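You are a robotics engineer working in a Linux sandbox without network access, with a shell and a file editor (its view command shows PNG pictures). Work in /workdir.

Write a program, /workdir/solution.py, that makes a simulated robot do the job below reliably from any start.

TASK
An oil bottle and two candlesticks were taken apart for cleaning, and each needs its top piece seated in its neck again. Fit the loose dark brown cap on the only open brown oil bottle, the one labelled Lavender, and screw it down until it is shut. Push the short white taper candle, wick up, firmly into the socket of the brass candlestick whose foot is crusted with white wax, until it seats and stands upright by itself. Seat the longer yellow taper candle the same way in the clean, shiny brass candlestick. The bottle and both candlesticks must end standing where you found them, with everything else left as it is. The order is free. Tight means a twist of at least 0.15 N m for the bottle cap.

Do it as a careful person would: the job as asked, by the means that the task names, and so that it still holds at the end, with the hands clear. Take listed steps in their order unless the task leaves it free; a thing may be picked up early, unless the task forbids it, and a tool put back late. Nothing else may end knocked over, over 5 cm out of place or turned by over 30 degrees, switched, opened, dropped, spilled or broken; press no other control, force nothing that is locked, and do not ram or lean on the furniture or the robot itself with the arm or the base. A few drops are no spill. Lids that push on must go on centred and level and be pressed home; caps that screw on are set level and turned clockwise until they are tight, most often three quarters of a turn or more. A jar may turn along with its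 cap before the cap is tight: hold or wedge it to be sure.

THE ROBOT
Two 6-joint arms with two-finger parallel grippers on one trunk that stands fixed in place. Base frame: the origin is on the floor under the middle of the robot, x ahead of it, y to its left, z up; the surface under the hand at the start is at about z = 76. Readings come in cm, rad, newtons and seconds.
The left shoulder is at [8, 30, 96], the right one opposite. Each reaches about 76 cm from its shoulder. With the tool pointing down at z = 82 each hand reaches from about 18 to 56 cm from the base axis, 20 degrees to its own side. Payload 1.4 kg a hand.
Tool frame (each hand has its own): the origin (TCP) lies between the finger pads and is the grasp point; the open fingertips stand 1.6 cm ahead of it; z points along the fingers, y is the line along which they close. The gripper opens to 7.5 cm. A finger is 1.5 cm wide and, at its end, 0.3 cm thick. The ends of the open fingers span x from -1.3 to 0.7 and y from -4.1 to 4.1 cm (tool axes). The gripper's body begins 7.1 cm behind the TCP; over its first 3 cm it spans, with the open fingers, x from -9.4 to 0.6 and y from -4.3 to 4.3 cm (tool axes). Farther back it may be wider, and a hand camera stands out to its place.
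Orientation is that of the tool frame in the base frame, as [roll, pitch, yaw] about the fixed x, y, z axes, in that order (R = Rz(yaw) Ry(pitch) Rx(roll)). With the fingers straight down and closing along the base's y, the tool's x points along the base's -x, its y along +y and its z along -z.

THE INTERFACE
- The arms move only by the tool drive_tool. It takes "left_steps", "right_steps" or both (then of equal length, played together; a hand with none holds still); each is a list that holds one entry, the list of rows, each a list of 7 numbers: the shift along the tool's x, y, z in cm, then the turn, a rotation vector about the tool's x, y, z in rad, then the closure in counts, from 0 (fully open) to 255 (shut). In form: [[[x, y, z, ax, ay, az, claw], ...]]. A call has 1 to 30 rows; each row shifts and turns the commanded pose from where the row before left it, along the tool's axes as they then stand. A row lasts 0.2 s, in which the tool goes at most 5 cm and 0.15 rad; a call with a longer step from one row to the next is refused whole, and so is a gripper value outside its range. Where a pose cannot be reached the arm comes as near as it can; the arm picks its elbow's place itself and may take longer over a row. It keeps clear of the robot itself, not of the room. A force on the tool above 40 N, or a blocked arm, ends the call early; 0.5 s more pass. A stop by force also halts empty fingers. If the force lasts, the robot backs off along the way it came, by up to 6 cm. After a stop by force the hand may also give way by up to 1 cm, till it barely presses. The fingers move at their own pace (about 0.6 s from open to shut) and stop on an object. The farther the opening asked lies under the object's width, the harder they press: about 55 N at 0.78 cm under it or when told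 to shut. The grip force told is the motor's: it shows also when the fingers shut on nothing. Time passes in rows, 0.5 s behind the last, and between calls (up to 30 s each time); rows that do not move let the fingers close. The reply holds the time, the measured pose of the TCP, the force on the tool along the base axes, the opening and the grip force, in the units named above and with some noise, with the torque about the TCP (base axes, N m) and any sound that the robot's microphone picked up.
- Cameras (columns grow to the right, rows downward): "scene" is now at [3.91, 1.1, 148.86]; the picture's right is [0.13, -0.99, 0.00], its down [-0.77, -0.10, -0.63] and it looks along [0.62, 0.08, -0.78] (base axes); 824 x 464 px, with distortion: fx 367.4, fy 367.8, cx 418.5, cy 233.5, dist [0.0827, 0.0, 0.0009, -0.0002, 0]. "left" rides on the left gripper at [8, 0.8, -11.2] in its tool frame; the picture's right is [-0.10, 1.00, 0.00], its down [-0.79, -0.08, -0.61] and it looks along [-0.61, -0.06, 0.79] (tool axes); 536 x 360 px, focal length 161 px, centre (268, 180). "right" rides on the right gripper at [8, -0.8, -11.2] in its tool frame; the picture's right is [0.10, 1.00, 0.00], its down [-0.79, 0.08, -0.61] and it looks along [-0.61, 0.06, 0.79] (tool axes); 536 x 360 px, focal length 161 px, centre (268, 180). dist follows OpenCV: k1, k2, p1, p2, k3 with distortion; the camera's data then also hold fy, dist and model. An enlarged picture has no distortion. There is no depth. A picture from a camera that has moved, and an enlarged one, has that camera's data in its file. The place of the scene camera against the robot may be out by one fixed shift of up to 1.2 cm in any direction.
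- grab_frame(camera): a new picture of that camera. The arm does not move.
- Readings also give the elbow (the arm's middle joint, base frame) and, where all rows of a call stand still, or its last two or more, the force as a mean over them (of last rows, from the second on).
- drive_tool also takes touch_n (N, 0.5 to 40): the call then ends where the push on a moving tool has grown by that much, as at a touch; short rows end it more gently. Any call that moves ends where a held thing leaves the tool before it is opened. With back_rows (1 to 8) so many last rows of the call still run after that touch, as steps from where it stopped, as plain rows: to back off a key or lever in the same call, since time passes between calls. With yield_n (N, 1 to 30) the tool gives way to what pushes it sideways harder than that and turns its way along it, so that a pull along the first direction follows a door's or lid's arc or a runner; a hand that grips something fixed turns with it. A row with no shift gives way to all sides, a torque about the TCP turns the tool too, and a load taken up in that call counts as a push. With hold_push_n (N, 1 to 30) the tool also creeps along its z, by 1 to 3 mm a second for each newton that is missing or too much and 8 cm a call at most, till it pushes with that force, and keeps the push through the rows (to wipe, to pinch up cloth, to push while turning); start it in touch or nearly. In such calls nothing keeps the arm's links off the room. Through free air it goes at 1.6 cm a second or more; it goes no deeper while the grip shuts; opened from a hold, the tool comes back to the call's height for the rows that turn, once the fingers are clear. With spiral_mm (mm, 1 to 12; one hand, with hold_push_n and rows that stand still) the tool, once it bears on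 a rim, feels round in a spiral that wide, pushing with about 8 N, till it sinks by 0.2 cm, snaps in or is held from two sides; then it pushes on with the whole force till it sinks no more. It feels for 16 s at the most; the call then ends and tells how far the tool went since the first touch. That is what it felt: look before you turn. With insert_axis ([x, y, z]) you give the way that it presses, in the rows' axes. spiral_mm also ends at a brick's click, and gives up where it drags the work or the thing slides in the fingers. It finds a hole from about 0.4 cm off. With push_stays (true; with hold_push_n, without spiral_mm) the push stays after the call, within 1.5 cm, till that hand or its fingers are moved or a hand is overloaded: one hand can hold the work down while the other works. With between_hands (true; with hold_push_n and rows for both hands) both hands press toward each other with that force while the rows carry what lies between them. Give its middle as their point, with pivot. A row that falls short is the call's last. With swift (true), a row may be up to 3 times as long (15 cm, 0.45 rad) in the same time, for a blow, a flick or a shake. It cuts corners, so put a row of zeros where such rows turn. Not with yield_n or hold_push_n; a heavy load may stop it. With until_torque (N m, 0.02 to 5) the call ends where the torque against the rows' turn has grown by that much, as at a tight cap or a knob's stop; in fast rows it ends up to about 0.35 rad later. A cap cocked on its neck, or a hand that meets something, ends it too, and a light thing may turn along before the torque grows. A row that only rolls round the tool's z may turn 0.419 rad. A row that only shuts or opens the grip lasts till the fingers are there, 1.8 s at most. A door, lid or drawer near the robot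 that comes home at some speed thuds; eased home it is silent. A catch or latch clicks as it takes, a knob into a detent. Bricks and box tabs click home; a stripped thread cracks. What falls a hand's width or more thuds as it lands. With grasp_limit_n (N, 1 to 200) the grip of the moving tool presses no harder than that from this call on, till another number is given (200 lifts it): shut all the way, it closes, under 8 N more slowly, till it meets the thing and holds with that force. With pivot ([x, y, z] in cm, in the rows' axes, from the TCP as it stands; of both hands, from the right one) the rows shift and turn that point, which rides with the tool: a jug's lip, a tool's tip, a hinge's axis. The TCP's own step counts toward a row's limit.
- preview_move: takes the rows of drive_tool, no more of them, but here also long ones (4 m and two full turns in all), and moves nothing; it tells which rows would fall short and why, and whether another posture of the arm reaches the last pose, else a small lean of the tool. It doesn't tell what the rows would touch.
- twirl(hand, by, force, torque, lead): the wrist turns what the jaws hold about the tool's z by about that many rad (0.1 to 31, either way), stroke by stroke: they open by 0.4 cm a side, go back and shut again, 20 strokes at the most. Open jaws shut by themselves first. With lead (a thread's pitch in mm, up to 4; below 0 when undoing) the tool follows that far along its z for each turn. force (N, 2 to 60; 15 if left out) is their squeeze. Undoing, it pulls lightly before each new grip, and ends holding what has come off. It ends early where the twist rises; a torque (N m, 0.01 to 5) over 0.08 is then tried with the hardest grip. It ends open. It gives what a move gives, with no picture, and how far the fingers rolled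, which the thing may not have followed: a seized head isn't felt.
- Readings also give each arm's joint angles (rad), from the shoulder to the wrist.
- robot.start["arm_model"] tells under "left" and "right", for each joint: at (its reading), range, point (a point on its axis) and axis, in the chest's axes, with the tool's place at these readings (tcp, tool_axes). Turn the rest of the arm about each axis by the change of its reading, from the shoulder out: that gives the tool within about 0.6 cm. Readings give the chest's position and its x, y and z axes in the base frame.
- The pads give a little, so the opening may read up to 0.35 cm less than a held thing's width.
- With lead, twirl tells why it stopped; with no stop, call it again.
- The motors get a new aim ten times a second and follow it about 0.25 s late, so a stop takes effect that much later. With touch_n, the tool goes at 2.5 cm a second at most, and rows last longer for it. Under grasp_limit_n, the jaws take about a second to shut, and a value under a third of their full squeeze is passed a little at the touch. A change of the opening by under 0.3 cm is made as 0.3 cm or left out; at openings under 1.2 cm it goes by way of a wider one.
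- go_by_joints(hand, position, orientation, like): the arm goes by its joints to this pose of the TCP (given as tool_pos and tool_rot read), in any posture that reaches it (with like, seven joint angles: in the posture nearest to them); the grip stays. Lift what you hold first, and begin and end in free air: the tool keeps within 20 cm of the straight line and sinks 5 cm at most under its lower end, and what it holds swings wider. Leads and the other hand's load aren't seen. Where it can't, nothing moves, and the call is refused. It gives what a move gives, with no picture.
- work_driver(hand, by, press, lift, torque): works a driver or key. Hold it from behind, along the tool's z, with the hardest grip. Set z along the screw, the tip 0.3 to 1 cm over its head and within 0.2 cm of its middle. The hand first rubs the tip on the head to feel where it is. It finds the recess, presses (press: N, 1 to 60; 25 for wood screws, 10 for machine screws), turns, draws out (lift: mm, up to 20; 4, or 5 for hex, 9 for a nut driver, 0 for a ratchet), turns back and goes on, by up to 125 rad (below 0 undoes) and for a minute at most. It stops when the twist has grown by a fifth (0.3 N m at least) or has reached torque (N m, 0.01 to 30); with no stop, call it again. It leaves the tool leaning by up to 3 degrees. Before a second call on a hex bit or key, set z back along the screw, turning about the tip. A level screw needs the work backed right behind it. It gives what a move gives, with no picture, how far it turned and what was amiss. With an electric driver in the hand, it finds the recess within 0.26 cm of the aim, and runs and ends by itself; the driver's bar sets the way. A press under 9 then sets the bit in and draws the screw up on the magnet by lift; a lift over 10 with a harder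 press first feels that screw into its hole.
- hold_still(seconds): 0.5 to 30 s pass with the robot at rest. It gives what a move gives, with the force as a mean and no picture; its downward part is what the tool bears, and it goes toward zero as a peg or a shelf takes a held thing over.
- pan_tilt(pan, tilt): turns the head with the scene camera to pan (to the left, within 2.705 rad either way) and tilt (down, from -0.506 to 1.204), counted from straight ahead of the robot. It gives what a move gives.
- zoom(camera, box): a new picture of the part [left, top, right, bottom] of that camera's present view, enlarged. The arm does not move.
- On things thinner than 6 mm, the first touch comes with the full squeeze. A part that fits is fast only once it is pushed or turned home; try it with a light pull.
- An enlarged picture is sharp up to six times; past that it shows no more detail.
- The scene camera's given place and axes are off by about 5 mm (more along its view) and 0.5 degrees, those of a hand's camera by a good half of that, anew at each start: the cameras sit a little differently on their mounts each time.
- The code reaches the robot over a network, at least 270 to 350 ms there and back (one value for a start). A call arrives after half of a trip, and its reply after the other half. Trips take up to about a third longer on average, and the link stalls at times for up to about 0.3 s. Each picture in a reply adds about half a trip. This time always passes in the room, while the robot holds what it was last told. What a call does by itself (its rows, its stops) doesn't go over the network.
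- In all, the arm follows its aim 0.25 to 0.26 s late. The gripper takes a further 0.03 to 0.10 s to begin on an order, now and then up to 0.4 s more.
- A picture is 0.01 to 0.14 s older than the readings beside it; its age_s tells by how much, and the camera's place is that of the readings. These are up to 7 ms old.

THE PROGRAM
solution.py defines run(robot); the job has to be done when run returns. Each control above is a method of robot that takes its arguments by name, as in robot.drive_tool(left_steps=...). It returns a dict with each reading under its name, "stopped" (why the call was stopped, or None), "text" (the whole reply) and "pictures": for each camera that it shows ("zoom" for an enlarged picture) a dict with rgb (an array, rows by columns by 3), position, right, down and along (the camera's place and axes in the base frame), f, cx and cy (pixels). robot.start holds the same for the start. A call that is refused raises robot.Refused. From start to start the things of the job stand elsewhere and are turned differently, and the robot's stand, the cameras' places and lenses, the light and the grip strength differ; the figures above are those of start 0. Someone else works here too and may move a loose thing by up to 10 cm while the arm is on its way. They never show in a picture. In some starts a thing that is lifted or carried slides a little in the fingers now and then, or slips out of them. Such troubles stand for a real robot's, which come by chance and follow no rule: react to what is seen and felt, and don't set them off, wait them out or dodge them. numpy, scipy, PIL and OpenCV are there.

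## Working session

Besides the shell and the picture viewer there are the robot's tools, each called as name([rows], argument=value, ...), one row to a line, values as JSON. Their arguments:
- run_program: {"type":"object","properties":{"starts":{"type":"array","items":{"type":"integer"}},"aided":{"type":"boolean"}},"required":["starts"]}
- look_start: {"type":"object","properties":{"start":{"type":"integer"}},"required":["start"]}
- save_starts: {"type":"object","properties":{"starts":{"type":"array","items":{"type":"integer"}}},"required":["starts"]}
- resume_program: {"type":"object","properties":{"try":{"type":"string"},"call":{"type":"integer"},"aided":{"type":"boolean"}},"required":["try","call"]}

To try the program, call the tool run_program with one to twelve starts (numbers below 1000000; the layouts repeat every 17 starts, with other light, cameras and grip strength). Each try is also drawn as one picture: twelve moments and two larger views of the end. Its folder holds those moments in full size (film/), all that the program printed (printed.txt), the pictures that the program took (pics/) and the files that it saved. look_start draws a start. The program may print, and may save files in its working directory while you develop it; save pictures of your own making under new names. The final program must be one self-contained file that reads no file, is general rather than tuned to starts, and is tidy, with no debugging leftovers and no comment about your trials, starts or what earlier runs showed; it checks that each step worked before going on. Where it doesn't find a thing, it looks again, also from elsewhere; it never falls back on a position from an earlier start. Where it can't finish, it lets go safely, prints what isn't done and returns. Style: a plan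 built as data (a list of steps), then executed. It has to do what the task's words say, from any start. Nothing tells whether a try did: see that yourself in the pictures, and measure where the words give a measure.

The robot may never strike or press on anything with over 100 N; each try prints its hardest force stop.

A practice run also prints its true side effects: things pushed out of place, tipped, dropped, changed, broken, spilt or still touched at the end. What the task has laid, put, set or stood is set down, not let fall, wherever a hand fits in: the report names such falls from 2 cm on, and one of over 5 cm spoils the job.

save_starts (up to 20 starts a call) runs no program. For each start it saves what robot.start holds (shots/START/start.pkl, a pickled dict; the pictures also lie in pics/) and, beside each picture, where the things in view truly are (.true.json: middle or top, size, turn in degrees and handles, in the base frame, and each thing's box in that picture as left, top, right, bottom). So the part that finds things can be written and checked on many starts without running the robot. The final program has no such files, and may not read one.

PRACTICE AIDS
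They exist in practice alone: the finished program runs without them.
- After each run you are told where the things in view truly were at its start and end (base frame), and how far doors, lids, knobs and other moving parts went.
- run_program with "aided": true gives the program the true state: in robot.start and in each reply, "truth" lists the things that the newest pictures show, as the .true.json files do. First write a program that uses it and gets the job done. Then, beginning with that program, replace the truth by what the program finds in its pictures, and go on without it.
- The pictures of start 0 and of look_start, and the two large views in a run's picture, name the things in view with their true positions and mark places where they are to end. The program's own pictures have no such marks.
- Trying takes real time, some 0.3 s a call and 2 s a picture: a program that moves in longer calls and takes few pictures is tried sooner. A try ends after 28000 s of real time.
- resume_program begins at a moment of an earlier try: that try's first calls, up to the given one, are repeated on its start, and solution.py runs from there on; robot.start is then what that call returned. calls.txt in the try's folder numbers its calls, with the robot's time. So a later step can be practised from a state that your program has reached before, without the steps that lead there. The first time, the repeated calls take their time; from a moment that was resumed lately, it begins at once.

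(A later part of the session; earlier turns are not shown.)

View /workdir/view/a.png

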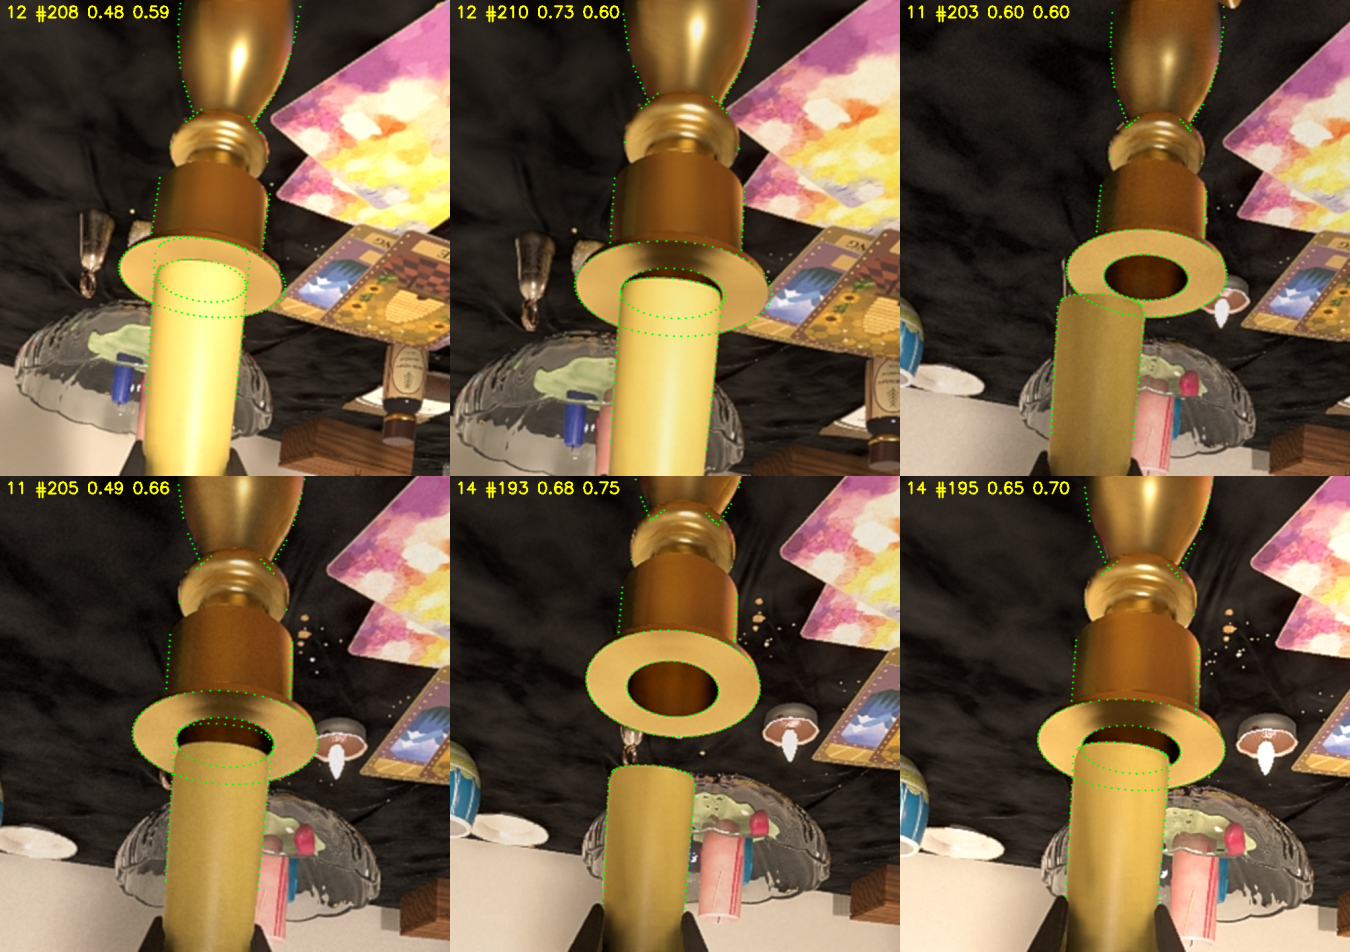

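```bash
cd /workdir && wc -l p1_motion.py p2_vision.py p3_job.py log.py && cat p2_vision.py
```

```text
  269 p1_motion.py
  456 p2_vision.py
  629 p3_job.py
   92 log.py
 1446 total


# ---------------------------------------------------------------- the things

WORK_AREA = np.array([[22, -52, TABLE], [78, 52, TABLE + 8]])

# Bounds on red, green over red, and blue over red.
COLOURS = {
    "white": ((105, 300), (0.84, 1.05), (0.66, 1.00)),
    "yellow": ((105, 300), (0.76, 0.95), (0.25, 0.58)),
    "brass": ((70, 300), (0.62, 0.90), (0.10, 0.55)),
    "label": ((55, 280), (0.70, 0.95), (0.36, 0.70)),
    "glass": ((-20, 100), (0.65, 1.10), (0.56, 1.20)),
    "amber": ((45, 300), (0.40, 0.82), (-0.10, 0.38)),
    "brown": ((0, 85), (0.42, 0.82), (0.15, 0.80)),
}


class Shape:
    """A solid of revolution.

    profile: (height, radius) from the foot up; rings: circles that show as edges;
    paint: (from, to, share of the radius, colour); sides: the heights between which its
    outline is round enough to go by.
    """

    def __init__(self, profile, rings, paint, sides=(0, np.inf)):
        self.h, self.r = np.array(profile, float).T
        self.height = self.h[-1]
        self.rings, self.paint, self.sides = rings, paint, sides

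    def part(self, low, high, painted=True):
        """The same solid, of which only what lies between two heights is looked for."""
        part = copy(self)
        part.sides = max(low, self.sides[0]), min(high, self.sides[1])
        part.rings = [ring for ring in self.rings if low <= ring[0] <= high]
        part.paint = [(max(a, low), min(b, high), *rest) for a, b, *rest in self.paint
                      if painted and a <= high and b >= low]
        return part

    def radius(self, h):
        return np.interp(h, self.h, self.r, left=0, right=0)

    def hides(self, foot, axis, points, eye):
        """Which of the points lie behind this solid."""
        reach = np.geomspace(0.15, 15, 28)[:, None]
        probes = points[:, None] + reach * unit(eye - points)[:, None] - foot
        h = probes @ axis
        out = np.sqrt(np.maximum((probes ** 2).sum(-1) - h ** 2, 0))
        return (out < self.radius(h) - 0.03).any(1)

    def outline(self, foot, axis, eye, step):
        """Points on the edges that the eye sees, and the edges' directions there."""
        rise = (eye - foot) @ axis
        toward = eye - foot - rise * axis
        far, front = np.linalg.norm(toward), unit(toward)
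        aside = np.cross(axis, front)
        h = np.arange(self.sides[0] + 0.15, min(self.sides[1], self.height) - 0.1, step)
        r, slope = self.radius(h), (self.radius(h + 0.04) - self.radius(h - 0.04)) / 0.08
        cosine = (r + slope * (rise - h)) / far
        h, r, slope, cosine = (v[np.abs(cosine) < 0.97, None] for v in (h, r, slope, cosine))
        points, tangents = [], []
        for sign in (-1, 1):
            out = cosine * front + sign * np.sqrt(1 - cosine ** 2) * aside
            points.append(foot + h * axis + r * out)
            tangents.append(np.cross(out - slope * axis, points[-1] - eye))
        for h, r in self.rings:
            angle = np.linspace(0, 2 * np.pi, int(5 * r / step) + 4, endpoint=False)[:, None]
            out = np.cos(angle) * front + np.sin(angle) * aside
            points.append(foot + h * axis + r * out)
            tangents.append(np.cross(axis, out))
        points, tangents = np.vstack(points), unit(np.vstack(tangents))
        seen = ~self.hides(foot, axis, points, eye)
        return points[seen], tangents[seen]

    def spots(self, foot, axis, eye):
        """For each colour, points on the side that faces the eye."""
        front = unit(eye - foot - (eye - foot) @ axis * axis)
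        outs = [turned(angle * axis) @ front for angle in (-0.5, 0, 0.5)]
        return [(colour, np.array([foot + h * axis + share * self.radius(h) * out
                                   for h in np.linspace(low, high, 5) for out in outs]))
                for low, high, share, colour in self.paint]


def taper(length, colour):
    return Shape([(0, 0.98), (0.1, 1.05), (length - 0.25, 0.91), (length, 0.76)],
                 [(0.02, 0.98), (length - 0.02, 0.76)], [(0.5, length - 0.5, 1, colour)])


BOTTLE = Shape([(0, 1.5), (0.25, 1.7), (5.3, 1.7), (5.6, 1.57), (5.9, 1.4), (6.15, 1.1),
                (6.35, 0.91), (8, 0.92)],
               [(0.47, 1.7), (5.23, 1.7), (8, 0.93), (8, 0.66)],
               [(0.9, 4.8, 1, "label"), (5.5, 7.7, 1, "glass")])
CAP = Shape([(0, 1.34), (0.55, 1.35), (0.58, 1.32), (2.2, 1.32)],
            [(0, 1.34), (0.17, 1.35), (0.55, 1.35), (2.15, 1.33)],
            [(0.3, 0.42, 1, "amber"), (0.8, 1.9, 1, "brown"), (2.2, 2.2, 0.3, "glass")])
CANDLESTICK = Shape([(0, 5.2), (0.7, 5.2), (2.5, 2.2), (3.5, 1.7), (5.5, 1.6), (6.5, 1.4), (8, 1.6),
                     (9, 1.55), (10, 1.35), (11.4, 0.72), (11.8, 1.0), (12.2, 1.3), (12.6, 0.8),
                     (12.9, 0.9), (13.2, 1.45), (15.1, 1.45), (15.65, 2.15), (15.8, 2.15)],
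                    [(15.8, 2.15), (15.8, 1.15)],
                    [(8, 10.5, 1, "brass"), (15.8, 15.8, 0.77, "brass")], sides=(6.5, 15.2))


class Thing:
    """Where a thing is: its foot and axis, kept in the hand's axes while it is held.

    home: its foot and axis where it was last lifted, with the hand's attitude there.
    """

    def __init__(self, name, shape):
        self.name, self.shape = name, shape
        self.holder = self.where = self.home = None

    def frame(self):
        return (self.holder.p, self.holder.R) if self.holder else (np.zeros(3), np.eye(3))

    def place(self, foot, axis):
        p, R = self.frame()
        self.where = (foot - p) @ R, axis @ R

    @property
    def axis(self):
        return self.frame()[1] @ self.where[1]

    def at(self, height):
        p, R = self.frame()
        return p + R @ (self.where[0] + height * self.where[1])

    @property
    def middle(self):
        return self.at(self.shape.height / 2)

    def balls(self):
        """Spheres (x, y, z, radius) that stand for it when room is checked."""
        heights = np.linspace(0.9, self.shape.height - 0.9, int(self.shape.height / 1.2) + 1)
        balls = [np.r_[self.at(h), min(self.shape.radius([h - 0.9, h, h + 0.9]).max(), 2.2)]
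                 for h in heights]
        if self.shape.r[0] > 2.2:
            balls += [np.r_[self.at(0.3) + self.shape.r[0] * level(angle), 1.2]
                      for angle in np.arange(16) * np.pi / 8]
        return np.array(balls)

    def rest(self):
        """Takes it that the thing stands or lies on the table, where it is."""
        if self.axis[2] > 0.7:
            self.place(at_height(self.middle, TABLE), UP)
        else:
            self.place(at_height(self.at(0), TABLE + self.shape.r.max()),
                       level(heading_of(self.axis)))

    def pass_to(self, holder):
        foot, axis = self.at(0), self.axis
        self.holder = holder
        self.place(foot, axis)


# ---------------------------------------------------------------- seeing

ON_TABLE = np.array([1, 1, 0.03, 0.01, 0.01, 0.08])


class Camera:
    """A camera's place and lens."""

    def __init__(self, data):
        self.eye = np.array(data["position"], float)
        self.axes = np.c_[data["right"], data["down"], data["along"]]
        self.f, self.centre = data["f"], np.array([data["cx"], data["cy"]])
        self.bulge = data["dist"][0] if "dist" in data else 0.0
        self.size = np.array(data["rgb"].shape[1::-1])

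    def project(self, points):
        v = (points - self.eye) @ self.axes
        v = v[..., :2] / np.maximum(v[..., 2:], 0.5)
        return v * (1 + self.bulge * (v ** 2).sum(-1, keepdims=True)) * self.f + self.centre

    def ray(self, pixel):
        return self.axes @ np.r_[(pixel - self.centre) / self.f, 1]

    def scale(self, point):
        """Pixels for a centimetre at that point."""
        return self.f / max((point - self.eye) @ self.axes[:, 2], 2)

    def box_around(self, points, margin):
        """The part of the view, in the view's own proportions, that shows these points."""
        pixels = self.project(points)
        low, high = pixels.min(0), pixels.max(0)
        half = (high - low) / 2 + margin * self.scale(points.mean(0))
        half = np.clip((half / self.size).max(), 1 / 12, 0.5) * self.size
        middle = np.clip((low + high) / 2, half, self.size - half)
        return [float(v) for v in (*(middle - half), *(middle + half))]


class Picture(Camera):
    """A picture, in which shapes are searched for and fitted by their edges and colours.

    lowest: the slope below the camera's axis from which the hand blocks the view.
    """

    def __init__(self, data, lowest=np.inf):
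        super().__init__(data)
        self.limit = np.minimum(self.size - 3, [np.inf, self.centre[1] + lowest * self.f])
        self.rgb = cv2.GaussianBlur(np.asarray(data["rgb"], np.float32), (0, 0), 0.9)
        self.fields, self.tints = {}, {}

    def inside(self, pixels):
        return ((pixels > 2) & (pixels < self.limit)).all(-1)

    def reduced(self, shrink):
        return cv2.GaussianBlur(self.rgb, (0, 0), 0.45 * shrink)[::shrink, ::shrink]

    def field(self, shrink):
        """Edge strength (up to one) and doubled direction, as complex numbers."""
        if shrink not in self.fields:
            gy, gx = np.gradient(np.log(self.reduced(shrink) + 12), axis=(0, 1))
            doubled = ((gx + 1j * gy) ** 2).sum(-1)
            floor = 6 * np.median(np.abs(doubled)) + 1e-3
            self.fields[shrink] = (doubled / (np.abs(doubled) + floor)).astype(np.complex64)
        return self.fields[shrink]

    def tint(self, colour):
        """How well each pixel has this colour."""
        if colour not in self.tints:
            red, green, blue = np.moveaxis(self.rgb + 1, -1, 0)
            fits = 1
            for value, (low, high), soft in zip((red, green / red, blue / red), COLOURS[colour],
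                                                (25, 0.05, 0.08)):
                fits = fits * np.clip(np.minimum(value - low, high - value) / soft + 0.5, 0, 1)
            self.tints[colour] = fits
        return self.tints[colour]

    def edges(self, shape, foot, axis, step, others=()):
        """The shape's visible edge points, their pixels, and their normals in the picture."""
        points, tangents = shape.outline(foot, axis, self.eye, step)
        pixels = self.project(points)
        along = unit(self.project(points + 0.01 * tangents) - pixels + 1e-9)
        seen = self.inside(pixels)
        for other in others:
            seen &= ~other.shape.hides(other.at(0), other.axis, points, self.eye)
        return points[seen], pixels[seen], along[seen, ::-1] * [1, -1]

    def colours(self, shape, foot, axis):
        """Each of the shape's colours that is in view, with pixels that should show it."""
        spots = [(colour, self.project(points))
                 for colour, points in shape.spots(foot, axis, self.eye)]
        return [(colour, pixels[self.inside(pixels)]) for colour, pixels in spots
                if self.inside(pixels).any()]

    def scan(self, shape, foot, axis, reach, grain, others=()):
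        """The best match among shifts across the picture: its score and its shift in pixels."""
        scale = self.scale(foot + axis * shape.height / 2)
        shrink = max(1, int(round(grain * scale)))
        n = int(reach * scale / shrink)

        def windows(image, pixels):
            padded = np.pad(image, n + 1)
            u, v = np.rint(np.clip(pixels, 0, self.size - 1) / shrink).astype(int).T + 1
            view = np.lib.stride_tricks.sliding_window_view(padded, (2 * n + 1,) * 2)
            return view[np.minimum(v, len(view) - 1), np.minimum(u, view.shape[1] - 1)]

        painted = np.mean([windows(self.tint(colour)[::shrink, ::shrink], pixels).mean(0)
                           for colour, pixels in self.colours(shape, foot, axis)] or [1], 0)
        if painted.max() < 0.15:
            return 0, np.zeros(2)
        _, pixels, normals = self.edges(shape, foot, axis, 0.35, others)
        if len(pixels) < 8:
            return 0, np.zeros(2)
        facing = ((normals @ [1, -1j]) ** 2).astype(np.complex64)
        score = np.tensordot(facing, windows(self.field(shrink), pixels), 1).real / len(pixels)
        score *= 0.4 + 0.6 * painted
        v, u = np.unravel_index(score.argmax(), score.shape)
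        return score.max(), (np.array([u, v]) - n) * shrink

    def offsets(self, pixels, normals, span):
        """How far along each normal the nearest clear edge lies, and how clear it is."""
        t = np.arange(-2 * span - 2, 2 * span + 3) * 0.75
        line = pixels[:, None] + t[:, None] * normals[:, None]
        aside = (normals[:, ::-1] * [1, -1])[:, None]
        colour = sum(cv2.remap(self.rgb, (line + k * aside).astype(np.float32), None,
                               cv2.INTER_LINEAR, borderMode=cv2.BORDER_REPLICATE)
                     for k in (-2, 0, 2)) / 3
        slope = np.linalg.norm(colour[:, 2:] - colour[:, :-2], axis=-1)
        before, here, after = slope[:, :-2], slope[:, 1:-1], slope[:, 2:]
        contrast = here / (colour[:, 2:-2].mean(-1) + 25)
        clear = contrast ** 2 / (contrast ** 2 + 0.08 ** 2) * (here >= np.maximum(before, after))
        found = t[2:-2] + 0.375 * (after - before) / np.maximum(2 * here - before - after, 1e-3)
        best = (clear * np.exp(-0.5 * (t[2:-2] / span) ** 2)).argmax(1)
        rows = np.arange(len(pixels))
        return np.clip(found[rows, best], t[0], t[-1]), clear[rows, best]

    def fit(self, shape, start, expected, doubt, others=()):
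        """Draws the shape onto the picture's edges; gives its score, foot and axis.

        doubt: how far it may be from the expected pose, in shifts and turns about x, y, z.
        """
        (foot, axis), half = start, shape.height / 2
        for span in (6, 6, 4, 4, 3, 3, 2, 2):
            points, pixels, normals = self.edges(shape, foot, axis, 0.15, others)
            if len(points) < 20:
                return 0, foot, axis
            offset, clear = self.offsets(pixels, normals, span)
            middle = foot + half * axis
            moves = [*np.eye(3), *(np.cross(a, points - middle) for a in np.eye(3))]
            J = np.array([((self.project(points + 1e-3 * move) - pixels) * normals).sum(1)
                          for move in moves]).T / 1e-3
            astray = np.r_[middle - expected[0] - half * expected[1], np.cross(expected[1], axis)]
            step = np.zeros(6)
            for _ in range(4):
                weight = 0.1 * clear / (1 + ((offset - J @ step) / (0.4 * span)) ** 2) ** 2
                step = np.linalg.solve((J.T * weight) @ J + np.diag(1 / doubt ** 2),
                                       (J.T * weight) @ offset - astray / doubt ** 2)
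            axis = turned(step[3:]) @ axis
            foot = middle + step[:3] - half * axis
        return self.rate(shape, foot, axis, others), foot, axis

    def rate(self, shape, foot, axis, others=()):
        """How well the picture bears out this pose, from 0 to 1."""
        _, pixels, normals = self.edges(shape, foot, axis, 0.15, others)
        if len(pixels) < 20:
            return 0
        u, v = np.rint(pixels).astype(int).T
        edges = (self.field(1)[v, u] * (normals @ [1, -1j]) ** 2).real.mean()
        painted = np.mean([self.share(*spots) for spots in self.colours(shape, foot, axis)] or [1])
        return edges * (0.4 + 0.6 * painted)

    def share(self, colour, pixels):
        """The share of these pixels that shows the colour."""
        u, v = np.rint(np.clip(pixels, 0, self.size - 1)).astype(int).T
        return self.tint(colour)[v, u].mean()

    def locate(self, shape, foot, axis, doubt, others=()):
        """Finds a shape near its expected pose; gives its score, foot and axis."""
        half = shape.height / 2
        middle = foot + half * axis
        sight = unit(middle - self.eye)
        reach, tilt = 2 * doubt[:3].max(), 2 * doubt[3:].max()
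        trials = []
        for depth in spread(reach, 0.07 * np.linalg.norm(middle - self.eye)):
            for angle in spread(tilt, 0.25 / half):
                centre, leaning = middle + depth * sight, turned(angle * sight) @ axis
                score, shift = self.scan(shape, centre - half * leaning, leaning, reach, 0.12,
                                         others)
                centre = centre + self.axes[:, :2] @ shift / self.scale(centre)
                trials.append((score, centre - half * leaning, leaning))
        trials.sort(key=lambda trial: -trial[0])
        return max((self.fit(shape, trial[1:], (foot, axis), doubt, others)
                    for trial in trials[:4]), key=lambda fitted: fitted[0])

    def sweep(self, shape, axes, height):
        """Likely poses of a shape anywhere on the table, with its middle at this height."""
        half, trials = shape.height / 2, []
        for x in np.arange(WORK_AREA[0, 0] + 4, WORK_AREA[1, 0], 8):
            for y in np.arange(WORK_AREA[0, 1] + 4, WORK_AREA[1, 1], 8):
                tile = np.array([x, y, height])
                if not self.inside(self.project(tile)):
                    continue
                for axis in axes:
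                    score, shift = self.scan(shape, tile - half * axis, axis, 5, 0.25)
                    ray = self.ray(self.project(tile) + shift)
                    trials.append((score, self.eye + ray * (height - self.eye[2]) / ray[2], axis))
        best = []
        for score, middle, axis in sorted(trials, key=lambda trial: -trial[0]):
            if len(best) < 6 and score > 0 and all(np.linalg.norm(middle - other) > 3
                                                   for other, _ in best):
                best.append((middle, axis))
        poses = [(middle - half * axis, axis) for middle, axis in best]
        return sorted((self.fit(shape, pose, pose, ON_TABLE) for pose in poses),
                      key=lambda fitted: -fitted[0])


def spread(reach, step):
    """Evenly spaced values around zero."""
    n = int(reach / step + 0.5)
    return np.arange(-n, n + 1) * step


def doubt(shift, tilt, height=None):
    """How far a pose may be off, in cm and degrees."""
    return np.r_[shift, shift, height or shift, [rad(tilt)] * 3]


class Eyes:
    """The three cameras. An arm stands for its hand's camera, None for the head's."""

    STILL_THERE, FOUND = 0.33, 0.48  # the scores at which a fit is believed

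    def __init__(self, body):
        self.body = body
        pictures = body.robot.start["pictures"]
        self.cameras = {arm: Camera(pictures[arm.side]) for arm in (body.left, body.right)}
        self.mounts = {arm: ((camera.eye - arm.p) @ arm.R, arm.R.T @ camera.axes)
                       for arm, camera in self.cameras.items()}
        self.cameras[None] = Camera(pictures["scene"])

    def turn_head(self, pan, tilt):
        self.body.call("pan_tilt", pan=pan, tilt=tilt)
        reply = self.body.call("grab_frame", camera="scene")
        self.cameras[None] = Camera(reply["pictures"]["scene"])

    def picture(self, arm, points, margin):
        """An enlarged picture that shows these points with a margin around them."""
        camera = self.cameras[arm]
        if arm:
            place, axes = self.mounts[arm]
            camera.eye, camera.axes = arm.p + arm.R @ place, arm.R @ axes
        reply = self.body.call("zoom", camera=arm.side if arm else "scene",
                               box=camera.box_around(np.array(points), margin))
        return Picture(reply["pictures"]["zoom"], 0.41 if arm else np.inf)

    def find(self, picture, thing, doubt, others=(), part=None, slack=0):
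        """Updates a thing's place from the picture, if it is there.

        Its distance from the camera changes only by what the picture shows beyond the slack.
        """
        score, foot, axis = picture.locate(part or thing.shape, thing.at(0), thing.axis, doubt,
                                           others)
        if score < self.STILL_THERE:
            raise Trouble(f"the {thing.name} is not seen where it was")
        known = np.linalg.norm(np.cross(thing.at(0) - picture.eye, thing.axis))
        seen = np.linalg.norm(np.cross(foot - picture.eye, axis))
        thing.place(foot + (foot - picture.eye) * np.clip(known - seen, -slack, slack) / seen, axis)

    def look(self, arm, thing, doubt, others=()):
        ends = [thing.at(0), thing.at(thing.shape.height)]
        picture = self.picture(arm, ends, thing.shape.r.max() + 2 * doubt[0])
        self.find(picture, thing, doubt, others)

    def overview(self, arm):
        (x0, y0, z0), (x1, y1, z1) = WORK_AREA
        return self.picture(arm, [(x0, y0, z0), (x0, y1, z0), (x1, y0, z1), (x1, y1, z1)], 0)

    def search(self, arm, overview, shape, lying, count=1):
        """Foot, axis and picture for what a close look bears out of the overview's hints."""
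        if lying:
            axes, height = [level(angle) for angle in np.arange(18) * np.pi / 18], shape.r.max()
        else:
            axes, height = [UP], shape.height / 2
        found = []
        for _, foot, axis in overview.sweep(shape, axes, TABLE + height)[:count + 3]:
            top = foot + shape.height * axis
            picture = self.picture(arm, [foot, top], shape.r.max() + 1.5)
            poses = [(foot, axis), (top, -axis)][:1 + lying]
            score, foot, axis = max((picture.locate(shape, *pose, ON_TABLE) for pose in poses),
                                    key=lambda fitted: fitted[0])
            if score > self.FOUND:
                found.append((foot, axis, picture))
            if len(found) == count:
                break
        return found


def is_waxy(foot, _, picture):
    """Whether much of a candlestick's foot is white."""
    points = np.array([foot + 1.3 * UP + r * level(angle)
                       for r in (2.8, 3.6) for angle in np.linspace(0, 2 * np.pi, 40)])
    return picture.share("white", picture.project(points)) > 0.13
```

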